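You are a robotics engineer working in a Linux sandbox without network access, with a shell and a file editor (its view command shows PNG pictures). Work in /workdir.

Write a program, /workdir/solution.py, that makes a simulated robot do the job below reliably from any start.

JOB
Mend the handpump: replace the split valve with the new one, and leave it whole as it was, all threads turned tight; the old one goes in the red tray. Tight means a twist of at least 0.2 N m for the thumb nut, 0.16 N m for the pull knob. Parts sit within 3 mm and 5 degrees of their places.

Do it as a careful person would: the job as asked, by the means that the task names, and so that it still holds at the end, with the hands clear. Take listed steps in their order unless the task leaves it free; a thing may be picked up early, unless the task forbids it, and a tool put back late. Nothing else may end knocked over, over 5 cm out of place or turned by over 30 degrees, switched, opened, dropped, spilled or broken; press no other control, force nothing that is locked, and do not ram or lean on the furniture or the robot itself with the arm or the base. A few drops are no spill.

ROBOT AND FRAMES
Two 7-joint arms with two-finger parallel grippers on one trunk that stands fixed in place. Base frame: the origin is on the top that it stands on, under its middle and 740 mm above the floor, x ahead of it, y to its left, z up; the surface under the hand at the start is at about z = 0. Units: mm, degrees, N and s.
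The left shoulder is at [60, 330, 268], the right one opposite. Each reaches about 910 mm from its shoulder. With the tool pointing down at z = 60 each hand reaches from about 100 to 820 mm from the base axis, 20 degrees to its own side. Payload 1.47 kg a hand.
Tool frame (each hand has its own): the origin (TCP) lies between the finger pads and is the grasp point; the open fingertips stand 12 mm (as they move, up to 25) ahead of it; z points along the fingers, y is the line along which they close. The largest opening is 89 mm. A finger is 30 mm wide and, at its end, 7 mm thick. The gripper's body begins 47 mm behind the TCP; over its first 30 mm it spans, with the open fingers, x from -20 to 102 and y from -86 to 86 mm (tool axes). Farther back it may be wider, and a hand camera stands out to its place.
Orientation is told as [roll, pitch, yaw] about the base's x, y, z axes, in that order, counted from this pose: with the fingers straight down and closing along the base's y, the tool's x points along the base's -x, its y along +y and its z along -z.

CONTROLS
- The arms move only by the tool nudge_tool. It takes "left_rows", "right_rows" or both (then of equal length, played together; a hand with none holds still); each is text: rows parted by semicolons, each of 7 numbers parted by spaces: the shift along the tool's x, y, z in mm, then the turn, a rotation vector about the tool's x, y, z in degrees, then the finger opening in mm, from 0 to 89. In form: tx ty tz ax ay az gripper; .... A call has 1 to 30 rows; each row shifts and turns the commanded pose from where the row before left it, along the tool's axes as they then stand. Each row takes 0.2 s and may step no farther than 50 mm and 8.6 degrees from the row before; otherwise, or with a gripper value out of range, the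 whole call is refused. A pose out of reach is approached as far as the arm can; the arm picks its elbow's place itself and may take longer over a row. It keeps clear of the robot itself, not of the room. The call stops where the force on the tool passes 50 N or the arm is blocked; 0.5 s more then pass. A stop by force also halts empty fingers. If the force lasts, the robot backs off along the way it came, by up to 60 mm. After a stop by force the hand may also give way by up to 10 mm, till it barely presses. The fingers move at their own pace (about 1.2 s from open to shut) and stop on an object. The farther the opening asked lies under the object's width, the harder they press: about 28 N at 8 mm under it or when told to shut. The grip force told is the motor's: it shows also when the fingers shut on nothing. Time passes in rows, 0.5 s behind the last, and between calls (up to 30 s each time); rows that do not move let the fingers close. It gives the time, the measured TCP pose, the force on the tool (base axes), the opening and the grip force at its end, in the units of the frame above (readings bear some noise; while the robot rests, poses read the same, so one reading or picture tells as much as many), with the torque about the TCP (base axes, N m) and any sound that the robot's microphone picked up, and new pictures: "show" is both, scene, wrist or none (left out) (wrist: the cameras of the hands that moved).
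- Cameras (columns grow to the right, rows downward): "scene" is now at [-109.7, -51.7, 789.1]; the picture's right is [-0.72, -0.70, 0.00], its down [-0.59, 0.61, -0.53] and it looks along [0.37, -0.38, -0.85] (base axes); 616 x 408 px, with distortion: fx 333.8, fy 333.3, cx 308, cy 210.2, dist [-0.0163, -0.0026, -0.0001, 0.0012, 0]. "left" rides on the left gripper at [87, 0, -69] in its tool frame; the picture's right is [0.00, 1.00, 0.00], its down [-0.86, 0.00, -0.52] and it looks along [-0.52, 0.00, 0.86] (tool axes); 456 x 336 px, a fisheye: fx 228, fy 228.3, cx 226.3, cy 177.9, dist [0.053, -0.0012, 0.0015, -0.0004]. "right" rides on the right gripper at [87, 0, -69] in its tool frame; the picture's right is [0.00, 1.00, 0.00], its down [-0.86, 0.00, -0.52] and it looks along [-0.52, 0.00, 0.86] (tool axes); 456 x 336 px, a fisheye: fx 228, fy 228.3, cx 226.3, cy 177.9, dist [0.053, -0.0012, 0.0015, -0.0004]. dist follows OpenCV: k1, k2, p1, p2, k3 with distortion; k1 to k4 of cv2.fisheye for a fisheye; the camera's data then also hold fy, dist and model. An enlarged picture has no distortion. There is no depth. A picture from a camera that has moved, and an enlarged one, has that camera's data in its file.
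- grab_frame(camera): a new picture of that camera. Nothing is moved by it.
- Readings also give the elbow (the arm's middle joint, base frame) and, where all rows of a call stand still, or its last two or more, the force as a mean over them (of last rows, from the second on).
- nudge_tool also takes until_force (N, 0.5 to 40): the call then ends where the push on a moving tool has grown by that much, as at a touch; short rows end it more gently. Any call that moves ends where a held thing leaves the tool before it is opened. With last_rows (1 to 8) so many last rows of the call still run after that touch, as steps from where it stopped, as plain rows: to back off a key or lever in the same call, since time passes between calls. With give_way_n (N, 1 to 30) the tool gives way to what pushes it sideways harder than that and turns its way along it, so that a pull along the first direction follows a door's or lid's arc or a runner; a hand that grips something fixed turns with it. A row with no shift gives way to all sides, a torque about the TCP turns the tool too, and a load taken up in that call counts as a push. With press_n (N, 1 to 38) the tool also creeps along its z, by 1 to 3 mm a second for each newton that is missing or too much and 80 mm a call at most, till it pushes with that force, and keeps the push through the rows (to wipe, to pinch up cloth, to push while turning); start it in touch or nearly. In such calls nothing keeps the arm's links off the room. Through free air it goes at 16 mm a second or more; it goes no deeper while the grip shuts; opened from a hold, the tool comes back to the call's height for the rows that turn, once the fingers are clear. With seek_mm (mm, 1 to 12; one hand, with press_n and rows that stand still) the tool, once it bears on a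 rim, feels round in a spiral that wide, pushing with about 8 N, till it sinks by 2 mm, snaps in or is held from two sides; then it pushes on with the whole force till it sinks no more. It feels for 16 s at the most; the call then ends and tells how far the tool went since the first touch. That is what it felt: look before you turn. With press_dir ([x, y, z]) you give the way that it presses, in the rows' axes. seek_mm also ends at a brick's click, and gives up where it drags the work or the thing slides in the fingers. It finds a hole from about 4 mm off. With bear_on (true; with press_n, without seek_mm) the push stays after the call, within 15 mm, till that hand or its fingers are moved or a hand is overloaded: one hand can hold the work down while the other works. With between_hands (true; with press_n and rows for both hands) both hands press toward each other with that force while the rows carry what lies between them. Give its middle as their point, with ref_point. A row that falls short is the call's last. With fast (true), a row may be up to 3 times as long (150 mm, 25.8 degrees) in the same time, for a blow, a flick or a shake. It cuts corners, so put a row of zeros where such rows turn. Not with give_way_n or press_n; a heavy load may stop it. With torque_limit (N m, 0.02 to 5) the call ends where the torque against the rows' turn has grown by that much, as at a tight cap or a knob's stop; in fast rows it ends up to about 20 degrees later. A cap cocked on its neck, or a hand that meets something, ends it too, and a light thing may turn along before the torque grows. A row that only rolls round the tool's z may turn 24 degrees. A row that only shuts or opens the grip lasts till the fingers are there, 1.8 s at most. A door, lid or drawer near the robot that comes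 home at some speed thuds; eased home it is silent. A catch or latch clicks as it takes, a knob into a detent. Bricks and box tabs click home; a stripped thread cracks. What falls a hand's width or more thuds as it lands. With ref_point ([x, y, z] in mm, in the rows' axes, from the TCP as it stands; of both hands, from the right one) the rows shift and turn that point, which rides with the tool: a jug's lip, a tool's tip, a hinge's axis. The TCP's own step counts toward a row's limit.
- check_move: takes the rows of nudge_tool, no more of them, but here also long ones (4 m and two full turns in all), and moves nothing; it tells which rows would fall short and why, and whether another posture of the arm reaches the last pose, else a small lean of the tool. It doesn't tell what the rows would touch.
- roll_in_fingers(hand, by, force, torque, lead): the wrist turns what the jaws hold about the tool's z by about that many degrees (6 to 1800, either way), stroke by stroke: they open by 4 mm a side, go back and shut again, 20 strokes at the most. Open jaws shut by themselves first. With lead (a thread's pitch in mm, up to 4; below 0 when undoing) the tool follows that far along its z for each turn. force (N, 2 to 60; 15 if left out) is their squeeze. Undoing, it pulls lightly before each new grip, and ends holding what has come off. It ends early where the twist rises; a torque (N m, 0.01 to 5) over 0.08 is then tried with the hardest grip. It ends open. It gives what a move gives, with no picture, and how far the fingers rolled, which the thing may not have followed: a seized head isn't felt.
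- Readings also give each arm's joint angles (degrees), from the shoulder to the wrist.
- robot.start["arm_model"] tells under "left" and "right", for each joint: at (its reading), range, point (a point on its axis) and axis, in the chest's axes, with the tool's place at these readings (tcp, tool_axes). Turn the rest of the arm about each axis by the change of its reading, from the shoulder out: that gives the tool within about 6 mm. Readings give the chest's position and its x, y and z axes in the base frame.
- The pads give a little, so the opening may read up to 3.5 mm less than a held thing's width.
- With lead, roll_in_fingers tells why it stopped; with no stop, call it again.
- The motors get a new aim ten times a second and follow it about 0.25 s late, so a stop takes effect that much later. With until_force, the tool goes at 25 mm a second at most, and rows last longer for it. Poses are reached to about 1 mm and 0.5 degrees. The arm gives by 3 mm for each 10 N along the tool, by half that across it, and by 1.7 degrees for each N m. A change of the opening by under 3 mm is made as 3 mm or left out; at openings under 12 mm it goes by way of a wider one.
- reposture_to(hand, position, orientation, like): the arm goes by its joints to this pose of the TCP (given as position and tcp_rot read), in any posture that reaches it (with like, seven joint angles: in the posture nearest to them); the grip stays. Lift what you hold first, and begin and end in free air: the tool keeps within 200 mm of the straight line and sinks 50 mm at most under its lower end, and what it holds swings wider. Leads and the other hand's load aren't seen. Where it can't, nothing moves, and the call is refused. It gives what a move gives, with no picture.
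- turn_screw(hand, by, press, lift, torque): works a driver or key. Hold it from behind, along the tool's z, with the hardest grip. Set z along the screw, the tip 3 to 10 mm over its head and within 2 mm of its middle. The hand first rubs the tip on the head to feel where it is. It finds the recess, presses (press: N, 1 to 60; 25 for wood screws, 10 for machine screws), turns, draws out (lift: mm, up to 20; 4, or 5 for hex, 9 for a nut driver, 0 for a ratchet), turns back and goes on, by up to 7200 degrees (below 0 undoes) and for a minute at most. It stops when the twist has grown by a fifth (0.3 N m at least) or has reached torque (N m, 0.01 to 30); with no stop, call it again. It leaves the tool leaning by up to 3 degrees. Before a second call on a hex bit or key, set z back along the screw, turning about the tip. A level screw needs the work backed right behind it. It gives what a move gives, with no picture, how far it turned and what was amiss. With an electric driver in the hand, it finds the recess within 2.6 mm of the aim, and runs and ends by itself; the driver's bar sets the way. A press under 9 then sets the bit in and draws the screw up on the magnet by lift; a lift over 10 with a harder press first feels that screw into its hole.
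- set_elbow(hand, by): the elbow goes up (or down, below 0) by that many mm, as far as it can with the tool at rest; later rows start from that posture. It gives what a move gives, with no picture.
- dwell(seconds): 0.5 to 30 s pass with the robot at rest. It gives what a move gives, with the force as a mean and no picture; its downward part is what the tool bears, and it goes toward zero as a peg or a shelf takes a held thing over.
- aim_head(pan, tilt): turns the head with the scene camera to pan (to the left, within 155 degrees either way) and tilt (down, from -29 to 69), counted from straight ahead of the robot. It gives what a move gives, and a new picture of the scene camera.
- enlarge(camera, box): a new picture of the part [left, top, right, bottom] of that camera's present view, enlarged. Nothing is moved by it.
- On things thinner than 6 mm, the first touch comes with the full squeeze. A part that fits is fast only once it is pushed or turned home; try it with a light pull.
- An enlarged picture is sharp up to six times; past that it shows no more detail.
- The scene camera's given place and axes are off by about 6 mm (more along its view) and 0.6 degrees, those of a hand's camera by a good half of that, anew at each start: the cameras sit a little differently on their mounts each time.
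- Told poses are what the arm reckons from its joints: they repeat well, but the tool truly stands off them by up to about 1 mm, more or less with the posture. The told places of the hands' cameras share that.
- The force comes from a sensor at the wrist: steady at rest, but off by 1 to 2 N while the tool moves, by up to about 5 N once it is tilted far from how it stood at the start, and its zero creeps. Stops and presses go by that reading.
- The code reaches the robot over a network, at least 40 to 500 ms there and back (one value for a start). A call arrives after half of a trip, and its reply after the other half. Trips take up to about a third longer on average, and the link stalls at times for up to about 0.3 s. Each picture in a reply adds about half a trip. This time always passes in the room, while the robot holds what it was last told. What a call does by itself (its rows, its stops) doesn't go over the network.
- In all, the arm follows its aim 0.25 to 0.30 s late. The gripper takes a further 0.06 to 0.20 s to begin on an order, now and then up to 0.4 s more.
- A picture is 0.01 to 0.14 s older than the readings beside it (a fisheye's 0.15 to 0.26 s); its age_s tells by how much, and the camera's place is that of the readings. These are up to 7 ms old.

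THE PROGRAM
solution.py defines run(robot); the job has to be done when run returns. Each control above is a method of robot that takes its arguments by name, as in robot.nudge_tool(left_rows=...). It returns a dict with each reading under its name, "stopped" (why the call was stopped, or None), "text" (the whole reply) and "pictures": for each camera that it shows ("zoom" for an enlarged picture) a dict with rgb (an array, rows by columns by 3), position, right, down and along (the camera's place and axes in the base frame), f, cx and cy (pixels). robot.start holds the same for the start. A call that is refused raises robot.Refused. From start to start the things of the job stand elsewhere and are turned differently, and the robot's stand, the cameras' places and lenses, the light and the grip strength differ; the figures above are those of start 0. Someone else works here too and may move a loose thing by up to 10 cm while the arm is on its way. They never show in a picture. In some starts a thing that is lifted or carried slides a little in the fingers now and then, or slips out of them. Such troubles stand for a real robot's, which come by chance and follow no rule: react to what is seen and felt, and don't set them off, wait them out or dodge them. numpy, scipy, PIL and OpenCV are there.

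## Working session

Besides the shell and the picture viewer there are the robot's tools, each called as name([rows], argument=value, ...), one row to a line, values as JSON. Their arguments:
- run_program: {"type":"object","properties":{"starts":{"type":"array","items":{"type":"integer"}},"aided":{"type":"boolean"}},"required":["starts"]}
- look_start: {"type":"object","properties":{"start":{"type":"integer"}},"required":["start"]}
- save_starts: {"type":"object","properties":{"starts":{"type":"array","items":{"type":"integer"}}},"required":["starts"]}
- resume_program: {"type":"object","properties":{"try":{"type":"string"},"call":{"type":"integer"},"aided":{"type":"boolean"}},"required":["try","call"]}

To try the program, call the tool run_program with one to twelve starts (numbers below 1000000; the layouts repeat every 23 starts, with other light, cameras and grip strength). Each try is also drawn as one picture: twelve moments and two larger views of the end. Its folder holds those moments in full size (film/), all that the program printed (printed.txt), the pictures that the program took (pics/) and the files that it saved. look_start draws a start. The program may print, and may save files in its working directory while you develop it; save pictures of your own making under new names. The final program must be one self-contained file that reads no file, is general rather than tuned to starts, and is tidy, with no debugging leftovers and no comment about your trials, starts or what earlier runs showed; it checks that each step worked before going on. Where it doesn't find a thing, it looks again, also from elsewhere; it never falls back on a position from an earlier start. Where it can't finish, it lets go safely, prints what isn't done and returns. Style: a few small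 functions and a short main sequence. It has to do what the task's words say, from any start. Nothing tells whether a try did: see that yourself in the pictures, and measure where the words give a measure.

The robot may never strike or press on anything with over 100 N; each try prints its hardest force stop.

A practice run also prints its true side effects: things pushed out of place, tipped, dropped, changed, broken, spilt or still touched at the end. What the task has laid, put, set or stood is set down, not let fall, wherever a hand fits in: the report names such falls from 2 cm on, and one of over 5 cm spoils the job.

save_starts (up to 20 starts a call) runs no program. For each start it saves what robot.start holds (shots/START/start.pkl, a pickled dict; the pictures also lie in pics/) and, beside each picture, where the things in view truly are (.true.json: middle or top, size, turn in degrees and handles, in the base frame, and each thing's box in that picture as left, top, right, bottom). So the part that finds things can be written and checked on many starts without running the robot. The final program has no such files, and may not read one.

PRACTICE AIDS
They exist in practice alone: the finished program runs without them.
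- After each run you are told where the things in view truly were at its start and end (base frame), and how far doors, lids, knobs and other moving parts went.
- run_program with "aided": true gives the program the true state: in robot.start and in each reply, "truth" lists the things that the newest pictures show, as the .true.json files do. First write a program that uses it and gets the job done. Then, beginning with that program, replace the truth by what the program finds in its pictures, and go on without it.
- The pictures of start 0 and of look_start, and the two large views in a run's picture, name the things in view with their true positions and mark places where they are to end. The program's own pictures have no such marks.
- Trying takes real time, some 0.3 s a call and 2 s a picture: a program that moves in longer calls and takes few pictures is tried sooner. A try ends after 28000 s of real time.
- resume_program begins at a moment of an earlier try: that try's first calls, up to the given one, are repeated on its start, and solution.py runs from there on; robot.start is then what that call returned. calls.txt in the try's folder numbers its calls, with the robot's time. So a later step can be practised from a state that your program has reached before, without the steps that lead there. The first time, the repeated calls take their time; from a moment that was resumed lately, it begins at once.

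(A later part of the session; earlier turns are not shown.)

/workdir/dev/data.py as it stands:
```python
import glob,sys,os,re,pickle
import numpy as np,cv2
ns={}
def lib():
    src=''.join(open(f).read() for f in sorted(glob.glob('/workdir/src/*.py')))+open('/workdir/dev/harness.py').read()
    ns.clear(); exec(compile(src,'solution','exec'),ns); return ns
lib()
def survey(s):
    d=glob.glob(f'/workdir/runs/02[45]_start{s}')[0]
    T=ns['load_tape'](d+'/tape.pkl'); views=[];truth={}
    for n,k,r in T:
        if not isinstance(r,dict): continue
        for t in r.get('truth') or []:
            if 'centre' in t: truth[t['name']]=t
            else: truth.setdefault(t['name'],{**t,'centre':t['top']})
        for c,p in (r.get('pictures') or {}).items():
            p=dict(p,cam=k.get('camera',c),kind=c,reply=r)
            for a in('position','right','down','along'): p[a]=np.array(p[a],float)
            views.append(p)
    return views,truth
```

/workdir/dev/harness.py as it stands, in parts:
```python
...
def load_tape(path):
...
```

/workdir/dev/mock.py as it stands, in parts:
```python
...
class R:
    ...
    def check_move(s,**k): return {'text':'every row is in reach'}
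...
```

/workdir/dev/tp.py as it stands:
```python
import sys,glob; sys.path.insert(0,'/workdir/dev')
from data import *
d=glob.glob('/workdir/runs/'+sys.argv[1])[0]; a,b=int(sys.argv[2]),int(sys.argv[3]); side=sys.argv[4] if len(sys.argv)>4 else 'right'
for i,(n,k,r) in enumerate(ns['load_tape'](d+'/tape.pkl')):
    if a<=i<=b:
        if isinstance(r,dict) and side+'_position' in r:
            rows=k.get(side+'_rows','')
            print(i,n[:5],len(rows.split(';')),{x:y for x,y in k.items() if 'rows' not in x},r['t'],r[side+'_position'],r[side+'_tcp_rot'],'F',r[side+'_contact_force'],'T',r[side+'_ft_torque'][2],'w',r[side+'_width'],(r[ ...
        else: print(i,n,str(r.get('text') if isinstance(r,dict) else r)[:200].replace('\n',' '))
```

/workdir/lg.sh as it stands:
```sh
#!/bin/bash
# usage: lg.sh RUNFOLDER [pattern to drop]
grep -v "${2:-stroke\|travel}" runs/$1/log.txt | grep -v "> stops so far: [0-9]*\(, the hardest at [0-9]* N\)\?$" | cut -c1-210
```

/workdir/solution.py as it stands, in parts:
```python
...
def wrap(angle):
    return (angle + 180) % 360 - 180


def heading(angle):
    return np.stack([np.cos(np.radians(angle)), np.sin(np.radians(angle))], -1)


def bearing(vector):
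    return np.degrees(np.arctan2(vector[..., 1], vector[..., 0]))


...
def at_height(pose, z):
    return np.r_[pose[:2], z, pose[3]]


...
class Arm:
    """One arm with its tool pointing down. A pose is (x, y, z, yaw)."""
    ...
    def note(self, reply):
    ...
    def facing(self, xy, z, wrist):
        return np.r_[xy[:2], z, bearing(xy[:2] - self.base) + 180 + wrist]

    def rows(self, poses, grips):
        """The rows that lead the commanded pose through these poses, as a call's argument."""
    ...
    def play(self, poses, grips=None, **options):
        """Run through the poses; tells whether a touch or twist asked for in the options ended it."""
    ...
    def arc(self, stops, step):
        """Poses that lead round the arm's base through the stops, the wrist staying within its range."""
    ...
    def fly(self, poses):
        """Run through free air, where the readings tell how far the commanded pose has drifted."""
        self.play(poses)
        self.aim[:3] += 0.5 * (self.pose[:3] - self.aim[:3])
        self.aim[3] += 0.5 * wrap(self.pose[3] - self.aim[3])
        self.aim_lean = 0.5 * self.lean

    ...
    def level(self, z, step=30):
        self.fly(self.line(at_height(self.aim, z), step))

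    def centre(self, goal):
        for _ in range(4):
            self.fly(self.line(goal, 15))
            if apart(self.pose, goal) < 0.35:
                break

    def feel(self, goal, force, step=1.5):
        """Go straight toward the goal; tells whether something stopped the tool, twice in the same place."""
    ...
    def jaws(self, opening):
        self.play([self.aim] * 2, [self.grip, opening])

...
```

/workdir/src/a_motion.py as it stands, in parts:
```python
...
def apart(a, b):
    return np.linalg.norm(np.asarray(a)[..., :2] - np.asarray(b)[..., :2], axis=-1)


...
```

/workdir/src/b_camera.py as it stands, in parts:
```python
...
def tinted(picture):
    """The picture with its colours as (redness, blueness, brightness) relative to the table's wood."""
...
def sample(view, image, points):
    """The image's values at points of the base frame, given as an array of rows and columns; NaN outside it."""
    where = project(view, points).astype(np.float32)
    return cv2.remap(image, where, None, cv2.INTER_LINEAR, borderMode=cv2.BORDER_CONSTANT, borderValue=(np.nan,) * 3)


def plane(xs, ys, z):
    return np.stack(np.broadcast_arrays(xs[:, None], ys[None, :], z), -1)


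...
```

resume_program(try="025_start17", call=1)

```text
start 17: the program ran to its end; ended at 39 s after 44 calls; force stops 0; side effects: none; picture: runs/030_start17/film.png
truly, at the start (base frame, mm): new valve middle [180.0, -224.0, 10.0], turned -152.0 degrees; pump barrel middle [64.0, -177.0, 62.0], turned 45.0 degrees; spout head middle [79.0, -192.0, 111.0], turned 45.0 degrees; red gasket middle [64.0, -177.0, 136.0], turned 45.0 degrees; guide plate middle [64.0, -177.0, 151.0], turned 45.0 degrees; thumb nut middle [27.0, -214.0, 155.0], turned 45.0 degrees; thumb nut middle [100.0, -140.0, 155.0], turned 45.0 degrees; pull knob middle [64.0, -177.0, 197.0], turned 45.0 degrees; red tray top [185.0, -52.0, 4.0], turned 148.0 degrees; red tray middle [185.0, -52.0, 12.0], turned 148.0 degrees
truly, at the end (base frame, mm): new valve middle [180.0, -224.0, 10.0], turned -152.0 degrees; pump barrel middle [64.0, -177.0, 62.0], turned 45.0 degrees; spout head middle [79.0, -192.0, 111.0], turned 45.0 degrees; red gasket middle [64.0, -177.0, 136.0], turned 45.0 degrees; guide plate middle [64.0, -177.0, 151.0], turned 45.0 degrees; thumb nut middle [27.0, -214.0, 155.0], turned 45.0 degrees; thumb nut middle [100.0, -140.0, 155.0], turned 45.0 degrees; pull knob middle [64.0, -177.0, 197.0], turned 45.0 degrees; red tray top [185.0, -52.0, 4.0], turned 148.0 degrees
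1.  97.  -8.] -> [51.3 -8.1 -1.1 92.3 -0.1 95.7 -0.2] [329.8   7.7 430.7 129.7] [67.9, 321.8, 565.9] 28.5 None 21.1, -19.8, 103.2, -7.2, 96.7, 7.5] / right_elbow: [16.8, -285.0, 559.0] / chest position: [0.0, -0.1, 268.0] / chest axes: [[1.0, 0.0, 0.0], [0.0, 1.0, 0.0], [0.0, 0.0, 1.0]] / head pan, tilt: [-18.3, 70.3]
 near [  27. -214.  178.   45.] -42 left hand would fall short: row 10, 11, 12, 13, 14, 15, 16 (row 10: the arm would meet the other arm; short by 9.0 mm and 2.0 degrees; no clear posture reaches the last pose from here; it does with the tool turned by [-21.0, -21.0, 0.0] degrees about the base axes)
 axis [  64. -177.   59.   78.] -12 left hand would fall short: row 10, 11, 12, 13, 14 (row 10: the arm would meet the other arm; short by 4.0 mm and 1.0 degrees; no clear posture reaches the last pose from here; it does with the tool turned by [-13.0, -8.0, 0.0] degrees about the base axes)
R axis [  64. -177.   59.   78.] 169 right hand would fall short: row 19 (row 19: the arm would meet the robot's body; short by 174.0 mm and 0.0 degrees; no clear posture reaches the last pose from here; it does with the tool turned by [-15.0, 3.0, 0.0] degrees about the base axes)
R axis [  64. -177.   59.   12.] 103 right hand would fall short: row 15 (row 15: the arm would meet the robot's body; short by 75.0 mm and 0.0 degrees; another posture of the arm reaches the last pose)
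R axis [  64. -177.   59.  192.] -77 right hand would fall short: row 19 (row 19: the arm would meet the robot's body; short by 70.0 mm and 0.0 degrees; another posture of the arm reaches the last pose)
R axis [  64. -177.   59. -102.] -11 right hand would fall short: row 19 (row 19: joint 2, 4 at its end (1 is at the shoulder); short by 20.0 mm and 0.0 degrees; another posture of the arm reaches the last pose)
R near [  27. -214.  178.   45.] 119 right hand would fall short: row 17 (row 17: the arm would meet the robot's body; short by 81.0 mm and 0.0 degrees; no clear posture reaches the last pose from here; it does with the tool turned by [-21.0, -21.0, 0.0] degrees about the base axes)
R near [  27. -214.  178.  225.] -61 right hand would fall short: row 22 (row 22: the arm would meet the robot's body; short by 73.0 mm and 0.0 degrees; no clear posture reaches the last pose from here; it does with the tool turned by [-11.0, -11.0, 0.0] degrees about the base axes)
R far [ 101. -140.  178.   45.] 147 every row is in reach
R far [ 101. -140.  178.  225.] -33 every row is in reach
```

```bash
cd /workdir; cut -c1-330 runs/030_start17/printed.txt | head -32
```

```text
L [329.2   8.1 430.1 129.6] [39.3 -8.3  9.5 92.5  1.4 95.7 -1.5]
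axis [  64. -177.   59.   78.] -12 left hand would fall short: row 10, 11, 12, 13, 14 (row 10: the arm would meet the other arm; short by 4.0 mm and 1.0 degrees; no clear posture reaches the last pose from here; it does with the tool turned by [-13.0, -8.0, 0.0] degrees about the base axes)
axis [  64. -177.   59.   12.] -78 left hand would fall short: row 12, 13, 14, 15, 16, 17, 18 (row 12: the arm would meet the other arm; short by 24.0 mm and 8.0 degrees; no clear posture reaches the last pose from here; it does with the tool turned by [-15.0, -3.0, 0.0] degrees about the base axes)
axis [  64. -177.   59.  192.] 102 left hand would fall short: row 11, 12, 13, 14 (row 11: the arm would meet the other arm; short by 21.0 mm and 4.0 degrees; no clear posture reaches the last pose from here; it does with the tool turned by [-8.0, -13.0, 0.0] degrees about the base axes)
axis [  64. -177.   59. -102.] 168 left hand would fall short: row 16, 17, 18, 19, 20 (row 16: the arm would meet the other arm; short by 17.0 mm and 6.0 degrees; no clear posture reaches the last pose from here; it does with the tool turned by [8.0, -13.0, 0.0] degrees about the base axes)
near [  27. -214.  178.   45.] -42 left hand would fall short: row 10, 11, 12, 13, 14, 15, 16 (row 10: the arm would meet the other arm; short by 9.0 mm and 2.0 degrees; no clear posture reaches the last pose from here; it does with the tool turned by [-21.0, -21.0, 0.0] degrees about the base axes)
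near [  27. -214.  178.  225.] 138 left hand would fall short: row 11, 12, 13, 14, 15, 16 (row 11: the arm would meet the other arm; short by 21.0 mm and 5.0 degrees; no clear posture reaches the last pose from here; it does with the tool turned by [-21.0, -21.0, 0.0] degrees about the base axes)
far [ 101. -140.  178.   45.] -50 left hand would fall short: row 10, 11, 12, 13, 14 (row 10: the arm would meet the other arm; short by 7.0 mm and 2.0 degrees; another posture of the arm reaches the last pose)
far [ 101. -140.  178.  225.] 130 every row is in reach
knob [  64. -177.  208.  135.] 45 left hand would fall short: row 10, 11, 12, 13, 14 (row 10: the arm would meet the other arm; short by 27.0 mm and 0.0 degrees; no clear posture reaches the last pose from here; it does with the tool turned by [-30.0, 0.0, 0.0] degrees about the base axes)
knob [  64. -177.  208.  -45.] -135 left hand would fall short: row 19, 20, 21, 22, 23, 24, 25 (row 19: the arm would meet the other arm; short by 7.0 mm and 3.0 degrees; no clear posture reaches the last pose from here; it does with the tool turned by [-11.0, 11.0, 0.0] degrees about the base axes)
top [  64. -177.  350.  135.] 45 left hand would fall short: row 10, 11, 12, 13, 14 (row 10: the arm would meet the other arm; short by 27.0 mm and 0.0 degrees; no clear posture reaches the last pose from here; it does with the tool turned by [-11.0, -11.0, 0.0] degrees about the base axes)
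top [  64. -177.  350.  -45.] -135 left hand would fall short: row 19, 20, 21, 22, 23, 24, 25 (row 19: the arm would meet the other arm; short by 7.0 mm and 3.0 degrees; no clear posture reaches the last pose from here; it does with the tool turned by [-11.0, -11.0, 0.0] degrees about the base axes)
repost 30 [15. -8. 40. 92. 16. 96. -2.] -> [  5.8 -10.9  38.1  92.4   6.8  95.9  -6.3] [328.9   7.6 430.3 129.6] [42.2, 298.9, 564.0] 20.0 None 21.1, -19.8, 103.3, -7.2, 96.7, 7.5] / right_elbow: [16.8, -285.0, 559.0] / chest position: [0.0, -0.1, 268.0] / chest axes: [[1.0, 0.0, 0.0], [0.0, 1.0, 0.0], [0.0, 0.0, 1.0]] / head pa
 near [  27. -214.  178.   45.] -42 left hand would fall short: row 10, 11, 12, 13, 14, 15, 16 (row 10: the arm would meet the other arm; short by 9.0 mm and 2.0 degrees; no clear posture reaches the last pose from here; it does with the tool turned by [-30.0, 0.0, 0.0] degrees about the base axes)
 axis [  64. -177.   59.   78.] -12 left hand would fall short: row 10, 11, 12, 13, 14 (row 10: the arm would meet the other arm; short by 4.0 mm and 1.0 degrees; no clear posture reaches the last pose from here; it does with the tool turned by [-13.0, -8.0, 0.0] degrees about the base axes)
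repost -30 [ 30. -11.   8.  92.  -8.  96.  -6.] -> [38.1 -8.4 10.6 92.6  1.6 95.5 -1.7] [329.1   7.8 430.3 129.6] [60.1, 317.1, 565.0] 22.5 None 21.1, -19.8, 103.2, -7.2, 96.7, 7.5] / right_elbow: [16.8, -285.0, 559.0] / chest position: [0.0, -0.1, 268.0] / chest axes: [[1.0, 0.0, 0.0], [0.0, 1.0, 0.0], [0.0, 0.0, 1.0]] / head p
 near [  27. -214.  178.   45.] -42 left hand would fall short: row 10, 11, 12, 13, 14, 15, 16 (row 10: the arm would meet the other arm; short by 9.0 mm and 2.0 degrees; no clear posture reaches the last pose from here; it does with the tool turned by [-21.0, -21.0, 0.0] degrees about the base axes)
 axis [  64. -177.   59.   78.] -12 left hand would fall short: row 10, 11, 12, 13, 14 (row 10: the arm would meet the other arm; short by 4.0 mm and 1.0 degrees; no clear posture reaches the last pose from here; it does with the tool turned by [-13.0, -8.0, 0.0] degrees about the base axes)
repost 60 [-10.  -8.  71.  92.  32.  96.  -2.] -> [-19.  -17.3  55.8  92.   14.2  97.5 -12.9] [329.1   7.6 430.5 129.6] [18.0, 270.1, 557.1] 25.4 None 21.2, -19.8, 103.3, -7.2, 96.7, 7.5] / right_elbow: [16.8, -285.0, 559.0] / chest position: [0.0, -0.1, 268.0] / chest axes: [[1.0, 0.0, 0.0], [0.0, 1.0, 0.0], [0.0, 0.0, 1.0]] / 
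 near [  27. -214.  178.   45.] -42 left hand would fall short: row 10, 11, 12, 13, 14, 15, 16 (row 10: the arm would meet the other arm; short by 9.0 mm and 2.0 degrees; no clear posture reaches the last pose from here; it does with the tool turned by [-30.0, 0.0, 0.0] degrees about the base axes)
 axis [  64. -177.   59.   78.] -12 left hand would fall short: row 10, 11, 12, 13, 14 (row 10: the arm would meet the other arm; short by 4.0 mm and 1.0 degrees; no clear posture reaches the last pose from here; it does with the tool turned by [-13.0, -8.0, 0.0] degrees about the base axes)
repost -60 [ 44. -12. -14.  92. -21.  97.  -8.] -> [51.3 -8.1 -1.1 92.3 -0.1 95.7 -0.2] [329.8   7.7 430.7 129.7] [67.9, 321.8, 565.9] 28.5 None 21.1, -19.8, 103.2, -7.2, 96.7, 7.5] / right_elbow: [16.8, -285.0, 559.0] / chest position: [0.0, -0.1, 268.0] / chest axes: [[1.0, 0.0, 0.0], [0.0, 1.0, 0.0], [0.0, 0.0, 1.0]] / head p
 near [  27. -214.  178.   45.] -42 left hand would fall short: row 10, 11, 12, 13, 14, 15, 16 (row 10: the arm would meet the other arm; short by 9.0 mm and 2.0 degrees; no clear posture reaches the last pose from here; it does with the tool turned by [-21.0, -21.0, 0.0] degrees about the base axes)
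 axis [  64. -177.   59.   78.] -12 left hand would fall short: row 10, 11, 12, 13, 14 (row 10: the arm would meet the other arm; short by 4.0 mm and 1.0 degrees; no clear posture reaches the last pose from here; it does with the tool turned by [-13.0, -8.0, 0.0] degrees about the base axes)
R axis [  64. -177.   59.   78.] 169 right hand would fall short: row 19 (row 19: the arm would meet the robot's body; short by 174.0 mm and 0.0 degrees; no clear posture reaches the last pose from here; it does with the tool turned by [-15.0, 3.0, 0.0] degrees about the base axes)
R axis [  64. -177.   59.   12.] 103 right hand would fall short: row 15 (row 15: the arm would meet the robot's body; short by 75.0 mm and 0.0 degrees; another posture of the arm reaches the last pose)
R axis [  64. -177.   59.  192.] -77 right hand would fall short: row 19 (row 19: the arm would meet the robot's body; short by 70.0 mm and 0.0 degrees; another posture of the arm reaches the last pose)
R axis [  64. -177.   59. -102.] -11 right hand would fall short: row 19 (row 19: joint 2, 4 at its end (1 is at the shoulder); short by 20.0 mm and 0.0 degrees; another posture of the arm reaches the last pose)
R near [  27. -214.  178.   45.] 119 right hand would fall short: row 17 (row 17: the arm would meet the robot's body; short by 81.0 mm and 0.0 degrees; no clear posture reaches the last pose from here; it does with the tool turned by [-21.0, -21.0, 0.0] degrees about the base axes)
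R near [  27. -214.  178.  225.] -61 right hand would fall short: row 22 (row 22: the arm would meet the robot's body; short by 73.0 mm and 0.0 degrees; no clear posture reaches the last pose from here; it does with the tool turned by [-11.0, -11.0, 0.0] degrees about the base axes)
R far [ 101. -140.  178.   45.] 147 every row is in reach
```

```bash
cd /workdir; cat > dev/x1.py <<'E'
import pickle
def run(robot):
    st=dict(robot.start); robot.start['arm_model']={s:{'point':[[60,y,0]],'axis':[[0,0,-1]]*7} for s,y in(('left',330),('right',-330))} if 'arm_model' not in st else st['arm_model']
    arm=Arm(robot,'left'); arm.grip=6
    def say(t): print(t,np.round(arm.pose,1),np.round(arm.joints))
    say('start')
    like=arm.joints+(-25-arm.joints[2])*np.array([-.6,0,1,0,1,0,-.6])
    r=arm.note(robot.reposture_to(hand='left',position=arm.aim[:3].tolist(),orientation=[0,0,float(wrap(arm.aim[3]))],like=like.tolist())); say('repost'); print(r['t'],r['left_elbow'],r['left_width'],r['left_finger_force'])
    here=arm.aim.copy(); ang=bearing(here[:2]-arm.base)
    for rr in (165,170,175,180,190):
        out=[]
        for phi in (-120,-90,-60,-30,0,30,60,90,120):
            p=arm.facing(arm.base+rr*heading(ang),35,phi)
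            t=robot.check_move(**arm.rows([at_height(p,260),p],[6,6]))['text']
            out.append('ok' if 'every row' in t else ('P' if 'another' in t else '-')+t.split('short by ')[1].split(' ')[0])
        print(rr,out)
    arm.feel(at_height(here,54),6,10); say('down')
    arm.feel(at_height(here,34),4); say('down')
    arm.level(200); say('up')
E
cat src/*.py dev/x1.py > solution.py
```

```text
(no output)
```

resume_program(try="028_start43", call=332, aided=true)

```text
start 43: the program ran to its end; ended at 773 s after 51 calls; force stops 0; side effects: lift worn is still touched; picture: runs/031_start43/film.png
truly, at the start (base frame, mm): new valve middle [227.0, -39.0, 10.0], turned -136.0 degrees; pump barrel middle [120.0, -30.0, 62.0], turned 90.0 degrees; spout head middle [142.0, -30.0, 111.0], turned 90.0 degrees; red gasket middle [120.0, -30.0, 136.0], turned 90.0 degrees; guide plate middle [120.0, -30.0, 151.0], turned 90.0 degrees; thumb nut middle [120.0, -82.0, 155.0], turned 90.0 degrees; thumb nut middle [120.0, 22.0, 155.0], turned 90.0 degrees; pull knob middle [120.0, -30.0, 197.0], turned 90.0 degrees; red tray top [126.0, 138.0, 4.0], turned -41.0 degrees
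truly, at the end (base frame, mm): new valve middle [227.0, -39.0, 10.0], turned -136.0 degrees; pump barrel middle [276.0, -188.0, 34.0], turned 87.0 degrees; pump plunger middle [296.0, 209.0, 73.0], turned 90.0 degrees; spout head middle [316.0, 209.0, 23.0], turned 90.0 degrees; red gasket middle [295.0, 209.0, 48.0], turned 90.0 degrees; guide plate middle [296.0, 209.0, 62.0], turned 90.0 degrees; thumb nut middle [301.0, -104.0, 8.0], turned 97.0 degrees; thumb nut middle [288.0, 77.0, 8.0], turned 113.0 degrees; pull knob middle [300.0, 208.0, 154.0], turned 90.0 degrees; split valve middle [126.0, 138.0, 174.0], turned 107.0 degrees; red tray top [126.0, 138.0, 4.0], turned -41.0 degrees; red tray middle [126.0, 138.0, 12.0], turned -41.0 degrees; end wall middle [44.0, -651.0, 53.0], turned 90.0 degrees; comb frame middle [80.0, -582.0, 60.0], turned 90.0 degrees; yellow front wall middle [108.0, -697.0, 53.0], turned 0.0 degrees; white long wall middle [108.0, -739.0, 53.0], turned 0.0 degrees
start [126.1 139.  259.9 140. ] [ 69. -58.   1. 154.   1.  84.  29.]
repost [126.1 139.4 260.3 139.9] [ 90. -60. -12. 154. -11.  86.  44.]
734.9 [70.0, 558.9, 457.9] 15.5 27.1
165 ['P23.0', 'P23.0', 'P23.0', 'P23.0', 'P23.0', 'P23.0', 'P23.0', 'P23.0', 'P23.0']
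170 ['P14.0', 'P14.0', 'P14.0', 'P14.0', 'P14.0', 'P14.0', 'P14.0', 'P12.0', 'P14.0']
175 ['ok', 'ok', 'ok', 'ok', 'ok', 'ok', 'ok', 'ok', 'ok']
180 ['ok', 'ok', 'ok', 'ok', 'ok', 'ok', 'ok', 'ok', 'ok']
190 ['ok', 'ok', 'ok', 'ok', 'ok', 'ok', 'ok', 'ok', 'ok']
down [125.9 138.8  52.7 139.9] [ 85. -39. -24. 181. -24.  38.  45.]
down [126.2 138.   39.4 139.9] [ 89. -34. -32. 181. -32.  34.  50.]
up [125.8 137.7 200.  139.9] [ 95. -62. -19. 164. -17.  78.  49.]
```

```bash
cd /workdir; for d in runs/02[678]_start*; do [ -f $d/log.txt ] || continue; n=$(grep -c " took " $d/log.txt); s=$(grep -c "> .*left the tool" $d/log.txt); echo "$d took=$n slips=$s"; grep -B3 "> .*left the tool" $d/log.txt | grep "took\|left the tool\|travel" | cut -c1-130; done
```

```text
runs/026_start0 took=3 slips=1
 272.5 #130 took first thumb nut [ 212.  -242.1  205.7  174.7] w 23.6 shift -0.27 F [ 0.   0.3 -0.6]
 274.3 #132    > stopped in row 4 (right hand): the held thing left the tool; the commanded pose is now the measured one
runs/026_start13 took=4 slips=0
runs/026_start2 took=4 slips=0
runs/027_start0 took=13 slips=2
 280.0 #139 took first thumb nut [ 213.7 -241.4  208.9  174.4] w 25.2 shift 0.96 F [ 0.   0.1 -0.6]
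 290.6 #143    > heard: thud / stopped in row 14 (right hand): the held thing left the tool; the commanded pose is now the measure
 758.1 #339  travel [ 250.8 -476.5   65.  -248. ] J [-38. -28.   0. 174.   1.  34.  30.]
 765.9 #343 took new valve [ 250.6 -476.3   50.2  111.7] w 15.6 shift -0.28 F [ 0.   0.2 -0.5]
 776.3 #346    > stopped in row 11 (right hand): the held thing left the tool; the commanded pose is now the measured one
runs/027_start13 took=10 slips=0
runs/027_start2 took=10 slips=0
runs/027_start6 took=3 slips=0
runs/028_start23 took=10 slips=0
runs/028_start24 took=7 slips=0
runs/028_start25 took=10 slips=5
 448.3 #222 took second thumb nut [180.   82.  208.6 -49.5] w 25.2 shift 0.27 F [ 0.   0.2 -0.7]
 451.7 #225    > heard: thud / stopped in row 13 (right hand): the held thing left the tool; the commanded pose is now the measure
 539.4 #275  travel [ 179.9   30.2  238.  -180. ] J [ 30. -22.  37. 133.  14.  66.  59.]
 550.9 #283    > stopped in row 11 (right hand): the held thing left the tool; the commanded pose is now the measured one
 668.2 #342  travel [ 179.9   30.2   89.  -123. ] J [ 45.  -3.  26. 146.   2.  37.  13.]
 676.8 #348    > stopped in row 6 (right hand): the held thing left the tool; the commanded pose is now the measured one
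 875.1 #463  travel [ 491.9 -235.4   65.   185. ] J [ 37.  11. -24. 134.   8.  36.   1.]
 883.8 #469 took new valve [ 492.1 -235.8   50.6 -175. ] w 15.5 shift 0.07 F [-0.3  0.3 -0.5]
 885.8 #471    > stopped in row 7 (right hand): the held thing left the tool; the commanded pose is now the measured one
 904.5 #485  travel [ 490.3 -236.7   65.   183. ] J [ 34.  11. -22. 134.   7.  36.   4.]
 911.6 #489 took new valve [ 490.2 -236.6   49.3 -177.3] w 15.9 shift 0.33 F [-0.3 -0.1 -1.2]
 922.4 #492    > stopped in row 14 (right hand): the held thing left the tool; the commanded pose is now the measured one
runs/028_start26 took=4 slips=1
 591.6 #267  travel [ 134.4  -35.6  134.  -102.1] J [ 70. -25.   6. 158.   3.  47.  -5.]
 599.5 #271 took barrel [ 134.7  -34.6  119.9 -102.3] w 52.1 shift 0.63 F [ 0.2  0.1 -2.8]
 601.9 #274    > stopped in row 6 (right hand): the held thing left the tool; the commanded pose is now the measured one
runs/028_start27 took=10 slips=0
runs/028_start29 took=10 slips=0
runs/028_start34 took=10 slips=0
runs/028_start36 took=9 slips=0
runs/028_start38 took=10 slips=0
runs/028_start41 took=9 slips=0
runs/028_start43 took=8 slips=1
 505.6 #224 took second thumb nut [119.3 -82.8 208.2 130.3] w 25.2 shift 0.53 F [ 0.3 -0.1 -0.6]
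 509.7 #227    > heard: thud / stopped in row 12 (left hand): the held thing left the tool; the commanded pose is now the measured
runs/028_start44 took=0 slips=0
```

```bash
cd /workdir; ./lg.sh 028_start23 "stroke\|feel \|bears\|rings" | sed -n '4,60p' | cut -c1-150; grep -n "slip\|fell\|drop\|side eff" runs/028_start25/printed.txt | head; ls runs/028_start25
```

```text
  81.2 #41  travel [ 174.9 -208.   270.   326.7] J [ 66. -68. -11. 155. -10.  93. -86.]
  81.2 #62 pump right [ 176.5 -205.8    0. ] 314.6 mount [ 2.7  0.6 -0.2 -0.1  0.2  0.1] [[180], [0], [-90], [-33, -147, 33, 147]]
 106.3 #67  travel [ 253.6 -474.6  105.   143.2] J [-14. -40. -28. 170. -24.  49.  17.]
 106.3 #69 locate new valve [ 250.7 -476.7    0. ] err [-0.26 -0.68] yaw -101 -101.0 tilt 0
 123.8 #77  travel [ 213.  -242.8  203.5  494.6] J [  6. -71.  18. 166.  17.  84.  55.]
 137.1 #84  gauge first thumb nut -0.0 187.9
 297.4 #144 took first thumb nut [ 214.  -241.6  207.3  174.4] w 24.8 shift 0.95 F [0.  0.4 0. ]
 312.9 #148  travel [ 528. -320.   46.  180.] J [  7.  17.  -6. 129.   3.  34.  -1.]
 318.6 #150 let go first thumb nut [ 528.9 -320.4   30.8 -179.9] dz -0.2 w 24.5 F [0.2 0.5 0.4] phi -1
 341.9 #159  travel [ 140.  -168.8  203.5  314.6] J [ 54. -67.   7. 166.   7.  80. -79.]
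 355.5 #166  gauge second thumb nut -0.0 187.9
 519.0 #228 took second thumb nut [ 140.3 -168.1  208.6   -5.5] w 23.5 shift -0.28 F [ 0.1  0.4 -0.4]
 539.4 #233  travel [ 564. -152.   46.  210.] J [ 28.  27. -10. 113.   7.  40. -15.]
 544.9 #235 let go second thumb nut [ 564.6 -151.9   31.9 -149.9] dz 0.9 w 23.5 F [0.3 0.3 1. ] phi 11
 552.2 #239 felt [ 176.7 -205.1    0. ] -45.0 [0.25 0.77 0.  ]
 570.3 #246  travel [ 176.7 -205.1  238.  -135. ] J [ 43. -68.   3. 161.   3.  87.  -2.]
 590.6 #256 took head [ 176.2 -204.5  350.4 -135.1] w 39.5 shift 0.3 F [ 0.2  0.5 -8.1]
 608.7 #261  travel [ 444. -212.  180. -135.] J [ 37. -10. -19. 136.  -4.  54. -24.]
 614.2 #263 let go head [ 444.  -211.3  167.1 -135.1] dz 2.1 w 39.5 F [ 0.4  0.5 -7.6] phi 28
 638.9 #272  travel [ 176.7 -205.1  134.   -78. ] J [ 52. -69.  -6. 178.  -6.  71. -50.]
 649.0 #278 took barrel [ 176.7 -205.2  119.4  -78. ] w 52.0 shift 0.35 F [ 0.4  0.4 -2.1]
 663.4 #282  travel [ 276. -332.   91.  180.] J [ 31. -51. -41. 175. -39.  55.  27.]
 668.7 #284 let go barrel [ 275.7 -332.2   76.4  179.9] dz 0.4 w 52.0 F [ 0.3  0.6 -2.2] phi 0
 692.7 #293  travel [ 176.7 -205.1   89.   -78. ] J [ 80. -77. -49. 181. -49.  77. -21.]
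 704.1 #300 took split valve [ 176.9 -205.2   74.9  -77.6] w 15.5 shift -0.08 F [ 0.6  0.2 -0.4]
 713.1 #304  travel [ 400.1 -404.9  260.   167.6] J [ 21. -29. -28. 135. -14.  71.  13.]
 713.1 #305 tray [ 402.5 -403.2    0. ] 135
 726.4 #310  travel [ 402.5 -403.2   54.   160. ] J [  6.  -2. -18. 154.  -2.  28.  10.]
 731.8 #312 let go split valve [ 403.1 -403.3   39.4  159.7] dz 0.4 w 15.5 F [0.1 0.5 0.4] phi -8
 739.2 #317  travel [ 402.5 -403.2  260.   167.9] J [  5. -26. -15. 135.  -7.  69.   6.]
 739.2 #318 tray [ 401.7 -402.7    0. ] 135
 758.4 #325  travel [ 250.7 -476.7  105.   142.4] J [-14. -41. -28. 170. -24.  50.  18.]
 758.4 #327 locate new valve [ 251.1 -476.     0. ] err [ 0.07 -0.04] yaw -101 -101.0 tilt 0
 766.6 #332  travel [ 251.1 -476.    65.   112. ] J [-20. -30. -23. 174. -20.  36.  44.]
 778.1 #339 took new valve [ 251.4 -475.7   50.5  112.1] w 15.5 shift -0.62 F [ 0.5  0.1 -0.2]
 790.7 #342  travel [ 176.1 -204.9   79.  -192. ] J [ 84. -82. -58. 181. -58.  81.  98.]
 797.9 #345 let go new valve [ 176.4 -205.    58.9  168.3] dz -0.1 w 15.5 F [0.3 0.2 0.8] phi -59
 816.0 #352  travel [ 177.  -205.1  129.   286.9] J [ 55. -68. -11. 179. -10.  70. -52.]
 816.0 #354 locate new valve [ 177.7 -206.    24. ] err [ 0.65 -0.96] yaw -46 -45.0 tilt 0
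 834.1 #361  travel [ 275.4 -332.2  146.   179.4] J [ 10. -53. -12. 171. -11.  62.   9.]
 834.1 #363 locate barrel [ 274.9 -332.     0. ] err [-0.08  0.01] yaw -147 -147.0 tilt 0
 841.3 #368  travel [ 274.9 -332.   106.   539.5] J [ 10. -47. -13. 175. -12.  52.   9.]
 852.8 #375 took barrel [ 274.4 -331.8   91.4  180. ] w 52.0 shift 0.08 F [ 0.6  0.  -2.4]
 865.4 #378  travel [ 176.7 -205.   124.   -78. ] J [ 53. -68.  -8. 180.  -8.  69. -49.]
 875.2 #383 let go barrel [ 176.9 -205.   104.   -78. ] dz 0.0 w 52.0 F [ 1.   0.2 -2. ] phi 55
 896.2 #393  travel [ 443.8 -211.5  235.   197.2] J [ 58. -17. -37. 130. -11.  64.   9.]
 896.2 #395 locate head [ 446.8 -208.8    0. ] err [-0.22  0.22] yaw -45 -44.0 tilt 0
 906.1 #401  travel [ 446.8 -208.8  195.   224.6] J [ 29. -10. -11. 133.  -3.  57. -25.]
 917.9 #407 took head [ 446.6 -208.6  184.6 -135.4] w 39.2 shift 0.42 F [ 0.7 -0.  -8.1]
 929.7 #410  travel [ 176.7 -205.1  345.  -495. ] J [ 34. -61.   6. 141.   5. 100.  -7.]
 959.4 #430  thread_head True [-1.34 -1.63]
 981.7 #440  wind (0.24, 60) True 0.41 -144.7
 982.9 #441 let go head [ 176.8 -204.7  208.3 -142.5] dz 0.3 w 39.2 F [0.7 0.  0.2] phi -10
1007.8 #450  travel [ 564.8 -151.8  101.   199.4] J [ 17.  21.   2. 111.  -1.  48.   1.]
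1007.8 #452 locate second thumb nut [ 563.9 -152.1    0. ] err [-0.06 -0.09] yaw 170 -127.0 tilt 0
1016.1 #457  travel [ 563.9 -152.1   61.   170.2] J [ 21.  25.  -2. 113.   1.  42.  28.]
1024.1 #461 took second thumb nut [ 564.1 -152.5   46.5  169.9] w 23.5 shift 0.72 F [ 0.6  0.1 -0.9]
calls.txt
film
film.png
log.txt
pics
printed.txt
solution.py
tape.pkl
```

```bash
cd /workdir; cat > dev/x1.py <<'E'
def run(robot):
    arm=Arm(robot,'right'); arm.grip=29.5
    def truth(name):
        r=robot.aim_head(pan=-25,tilt=60); return {t['name']:t for t in r['truth'] if 'centre' in t}.get(name)
    arm.fly(arm.arc([np.array([444,-212,350,-135.])],35))
    for h,vel in ((40,0),(40,25),(100,0),(100,25),(185,0),(185,30)):
        arm.level(165+h,10)
        p=arm.aim.copy(); d=np.array([0,vel*(1 if p[1]<-200 else -1),0,0.])
        arm.play([p+d*k for k in (1,2,3,4)],[29.5,60,60,60]); arm.level(300)
        t=truth('pull knob'); s=truth('spout head'); print(h,vel,t and (t['centre'],t['tilt'],t['yaw']),s and (s['centre'],s['tilt'],s['yaw']))
        if not t or t['tilt']>10: return
        g=np.r_[t['centre'][:2],165,-135]; arm.centre(at_height(g,230)); arm.feel(g,6,4); arm.jaws(29.5)
E
cat src/*.py dev/x1.py > solution.py
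```

```text
(no output)
```

resume_program(try="028_start23", call=256, aided=true)

```text
start 23: the program ran to its end; ended at 730 s after 62 calls; force stops 0; side effects: lift knob is still touched; picture: runs/032_start23/film.png
truly, at the start (base frame, mm): new valve middle [251.0, -476.0, 10.0], turned -101.0 degrees; pump barrel middle [177.0, -205.0, 62.0], turned -45.0 degrees; pump plunger middle [177.0, -205.0, 115.0], turned -45.0 degrees; spout head middle [161.0, -220.0, 111.0], turned -45.0 degrees; red gasket middle [177.0, -205.0, 136.0], turned -45.0 degrees; guide plate middle [177.0, -205.0, 151.0], turned -45.0 degrees; thumb nut middle [140.0, -168.0, 155.0], turned -45.0 degrees; thumb nut middle [214.0, -242.0, 155.0], turned -45.0 degrees; pull knob middle [177.0, -205.0, 197.0], turned -45.0 degrees; red tray top [403.0, -403.0, 4.0], turned -45.0 degrees; leaflet middle [224.0, 45.0, 133.0], turned -41.0 degrees; red tray middle [403.0, -403.0, 12.0], turned -45.0 degrees
truly, at the end (base frame, mm): new valve middle [251.0, -476.0, 10.0], turned -101.0 degrees; pump barrel middle [177.0, -205.0, 62.0], turned -45.0 degrees; pump plunger middle [477.0, -231.0, 72.0], turned -60.0 degrees; spout head middle [457.0, -243.0, 23.0], turned -61.0 degrees; red gasket middle [474.0, -235.0, 48.0], turned -58.0 degrees; guide plate middle [477.0, -231.0, 62.0], turned -58.0 degrees; thumb nut middle [564.0, -152.0, 8.0], turned -127.0 degrees; thumb nut middle [528.0, -321.0, 8.0], turned 15.0 degrees; pull knob middle [478.0, -229.0, 154.0], turned -60.0 degrees; split valve middle [177.0, -205.0, 34.0], turned -45.0 degrees; red tray top [403.0, -403.0, 4.0], turned -45.0 degrees; red tray middle [403.0, -403.0,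 12.0], turned -45.0 degrees; leaflet middle [224.0, 48.0, 133.0], turned -41.0 degrees
40 0 ([450.0, -206.0, 154.0], 0, -45.0) ([434.0, -222.0, 23.0], 0, -45.0)
40 25 ([452.0, -164.0, 154.0], 1, -45.0) ([436.0, -183.0, 23.0], 0, -45.0)
100 0 ([455.0, -160.0, 156.0], 1, -45.0) ([440.0, -177.0, 23.0], 0, -45.0)
100 25 ([465.0, -185.0, 154.0], 0, -48.0) ([448.0, -200.0, 23.0], 0, -49.0)
185 0 ([470.0, -182.0, 154.0], 0, -53.0) ([451.0, -195.0, 23.0], 0, -54.0)
185 30 ([478.0, -229.0, 154.0], 2, -60.0) ([457.0, -243.0, 23.0], 0, -61.0)
```

```bash
cd /workdir; cat > dev/x1.py <<'E'
def run(robot):
    arm=Arm(robot,'right'); arm.grip=41.5
    def truth(name):
        r=robot.aim_head(pan=-25,tilt=60); return {t['name']:t for t in r['truth'] if 'centre' in t}.get(name)
    arm.level(260); arm.fly(arm.arc([np.array([330,-260,260,-150.])],35))
    for h,vel in ((40,0),(40,35),(100,0),(100,35),(180,0),(180,35),(180,35)):
        arm.level(76+h,10)
        p=arm.aim.copy(); d=np.array([0,vel*(1 if p[1]<-280 else -1),0,0.])*.7
        arm.play([p+d*k for k in (1,2,3,4)],[41.5,70,70,70]); arm.level(300)
        t=truth('pump barrel'); print(h,vel,t and (t['centre'],t['tilt'],t['yaw']))
        if not t or t['tilt']>10: return
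        g=np.r_[t['centre'][:2],76,-150]; arm.centre(at_height(g,130)); arm.feel(g,6,4); arm.jaws(41.5)
E
cat src/*.py dev/x1.py > solution.py; python3 dev/tp.py 028_start26 270 280; python3 - <<'E'
import cv2,glob,numpy as np
f=sorted(glob.glob('/workdir/runs/028_start26/film/*.png')); print(f)
E
```

```text
270 nudge 2 {} 597.4 [134.7, -35.0, 104.9] [0.2, 0.1, -102.3] F [0.4, 0.3, 0.0] T 0.01 w 52.1 
271 nudge 6 {} 599.5 [134.7, -34.6, 119.9] [0.2, 0.1, -102.3] F [0.2, 0.1, -2.8] T 0.0 w 52.1 
272 check_move every row is in reach
273 check_move every row is in reach
274 nudge 18 {} 601.9 [134.8, -35.2, 230.4] [-0.4, 0.0, -102.3] F [-0.1, 0.3, -0.5] T 0.01 w 41.7 stopped in row 6 (right hand): the held thing left the tool; the comma
275 nudge 2 {} 603.6 [134.7, -34.9, 230.7] [0.2, 0.0, -102.3] F [0.0, 0.3, -0.3] T 0.0 w 51.5 
276 nudge 7 {} 605.8 [134.3, -35.0, 280.2] [0.2, 0.0, -102.3] F [0.3, 0.3, -0.3] T 0.01 w 51.5 
277 nudge 2 {} 607.7 [134.2, -35.1, 279.8] [0.2, 0.0, -102.3] F [0.2, 0.3, -0.4] T 0.01 w 79.5 
278 check_move every row is in reach
279 check_move every row is in reach
280 nudge 2 {} 609.6 [135.3, -35.3, 279.8] [0.1, 0.0, -104.0] F [0.1, 0.2, -0.3] T 0.0 w 79.5 
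['/workdir/runs/028_start26/film/00_0s.png', '/workdir/runs/028_start26/film/01_38s.png', '/workdir/runs/028_start26/film/02_66s.png', '/workdir/runs/028_start26/film/03_100s.png', '/workdir/runs/028_start26/film/04_142s.png', '/workdir/runs/028_start26/film/05_183s.png', '/workdir/runs/028_start26/film/06_258s.png', '/workdir/runs/028_start26/film/07_323s.png', '/workdir/runs/028_start26/film/08_452s.png', '/workdir/runs/028_start26/film/09_630s.png', '/workdir/runs/028_start26/film/10_702s.png', '/workdir/runs/028_start26/film/11_823s.png']
```

resume_program(try="028_start23", call=278, aided=true)

```text
start 23: the program ran to its end; ended at 666 s after 6 calls; force stops 0; side effects: none; picture: runs/033_start23/film.png
truly, at the start (base frame, mm): new valve middle [251.0, -476.0, 10.0], turned -101.0 degrees; pump barrel middle [177.0, -205.0, 62.0], turned -45.0 degrees; pump plunger middle [177.0, -205.0, 115.0], turned -45.0 degrees; spout head middle [161.0, -220.0, 111.0], turned -45.0 degrees; red gasket middle [177.0, -205.0, 136.0], turned -45.0 degrees; guide plate middle [177.0, -205.0, 151.0], turned -45.0 degrees; thumb nut middle [140.0, -168.0, 155.0], turned -45.0 degrees; thumb nut middle [214.0, -242.0, 155.0], turned -45.0 degrees; pull knob middle [177.0, -205.0, 197.0], turned -45.0 degrees; red tray top [403.0, -403.0, 4.0], turned -45.0 degrees; leaflet middle [224.0, 45.0, 133.0], turned -41.0 degrees; red tray middle [403.0, -403.0, 12.0], turned -45.0 degrees
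truly, at the end (base frame, mm): new valve middle [251.0, -476.0, 10.0], turned -101.0 degrees; pump barrel middle [285.0, -219.0, 26.0], turned -160.0 degrees; pump plunger middle [448.0, -208.0, 72.0], turned -44.0 degrees; spout head middle [432.0, -224.0, 23.0], turned -45.0 degrees; red gasket middle [448.0, -209.0, 48.0], turned -45.0 degrees; guide plate middle [447.0, -209.0, 62.0], turned -44.0 degrees; thumb nut middle [564.0, -152.0, 8.0], turned -127.0 degrees; thumb nut middle [528.0, -321.0, 8.0], turned 15.0 degrees; pull knob middle [447.0, -209.0, 154.0], turned -44.0 degrees; split valve middle [177.0, -205.0, 34.0], turned -45.0 degrees; red tray top [403.0, -403.0, 4.0], turned -45.0 degrees; red tray middle [403.0, -403.0, 12.0], turned -45.0 degrees; leaflet middle [225.0, 46.0, 133.0], turned -41.0 degrees
40 0 ([285.0, -219.0, 26.0], 90, -160.0)
```

View /workdir/runs/033_start23/film.png

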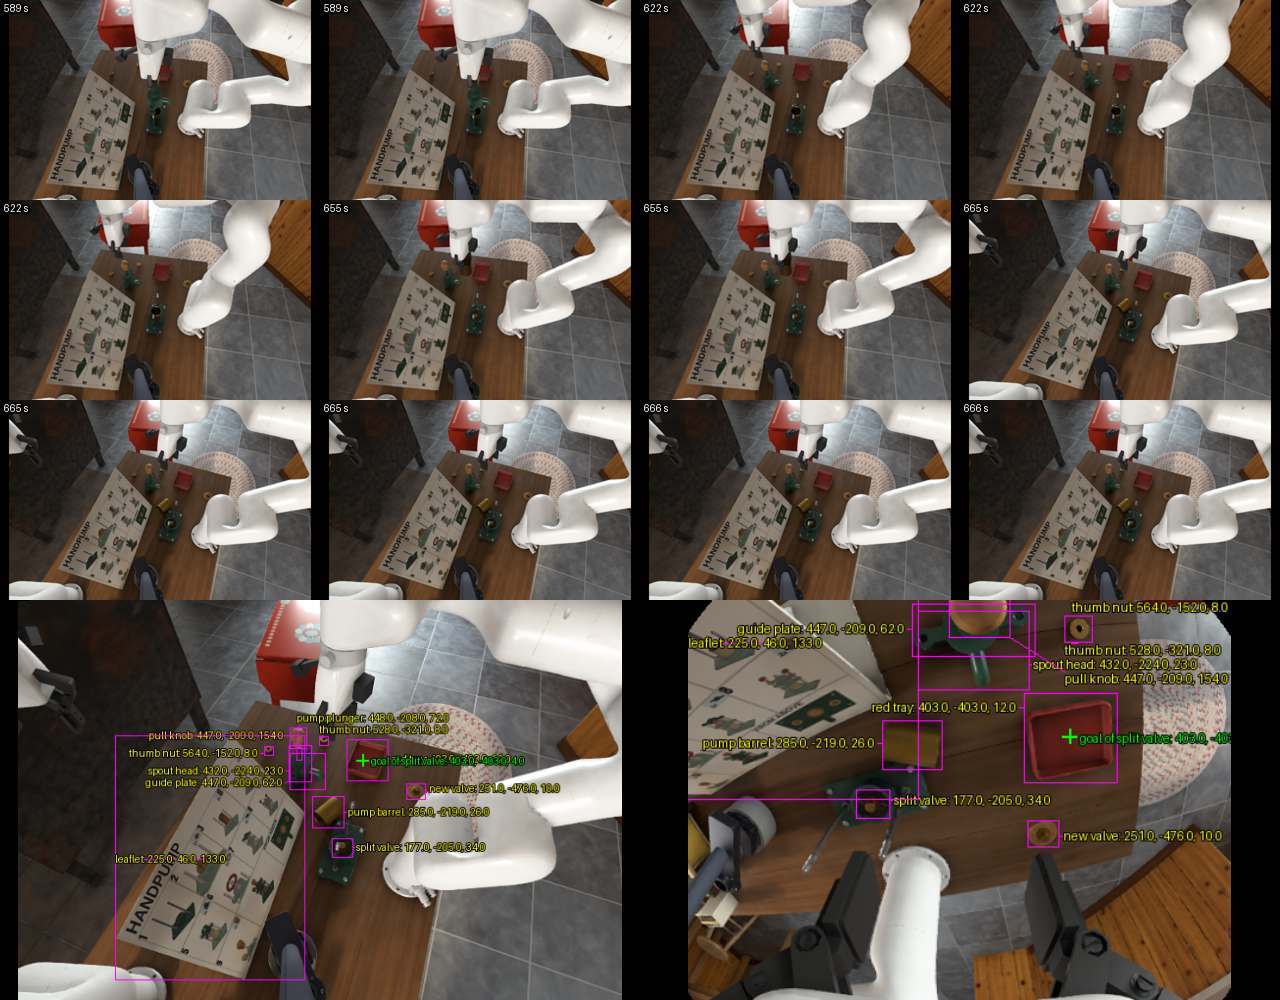

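```bash
cd /workdir; cat > dev/c16.py <<'E'
from data import *
globals().update(ns)
ims=[]
for d in sorted(glob.glob('/workdir/runs/028_start*')):
    T=load_tape(d+'/tape.pkl'); out=[]
    for i,(n,k,r) in enumerate(T):
        if n!='grab_frame' or not isinstance(r,dict): continue
        b=[t for t in r.get('truth') or [] if t['name']=='pump barrel' and 'centre' in t]
        if not b or b[0]['centre'][2]>40: continue
        b=b[0]; v=tinted(list(r['pictures'].values())[0]); c=np.array(b['centre'])
        if b['tilt']>45:
            pts=plane(c[0]+np.arange(-18,19,2.),c[1]+np.arange(-18,19,2.),45); 
            if len(ims)<6: ims.append(v['rgb'])
        else:
            if apart(c,v['position'])<110: continue
            a=bearing(v['position'][:2]-c[:2])+np.arange(-50,51,10); pts=np.array([[np.r_[c[:2]+26*heading(x),z] for x in a] for z in range(15,60,5)])
        s=sample(v,v['tint'],pts).reshape(-1,3)
        if np.isfinite(s).all(): out.append((b['tilt']>45,np.median(s,0),s.std(0)))
    for lying in (0,1):
        o=[x for x in out if x[0]==lying]
        if o: print(d[-7:],'lying' if lying else 'side ',len(o),np.round(np.median([x[1] for x in o],0),2),np.round(np.median([x[2] for x in o],0),2))
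cv2.imwrite('/workdir/view/a.png',np.vstack([np.hstack(ims[:3]),np.hstack(ims[3:6])])[...,::-1])
E
cd dev; python3 c16.py
```

```text
start23 side  4 [-0.05 -0.27 -0.61] [0.09 0.17 0.26]
start24 side  7 [ 0.18 -0.83 -0.78] [0.08 0.18 0.1 ]
start25 side  7 [ 0.1  -0.73 -0.63] [0.07 0.17 0.21]
start26 lying 21 [ 0.   -0.7  -0.47] [0.04 0.21 0.19]
start27 side  2 [ 0.13 -0.64 -0.7 ] [0.1  0.23 0.33]
start29 side  1 [ 0.16 -0.74 -0.72] [0.11 0.32 0.31]
start34 side  4 [ 0.09 -0.52 -0.79] [0.06 0.17 0.19]
start36 side  8 [-0.02 -0.28 -0.31] [0.09 0.31 0.21]
start38 side  4 [-0.31  0.37  0.14] [0.16 0.48 0.32]
start41 side  8 [-0.15  0.01 -0.26] [0.05 0.17 0.2 ]
```

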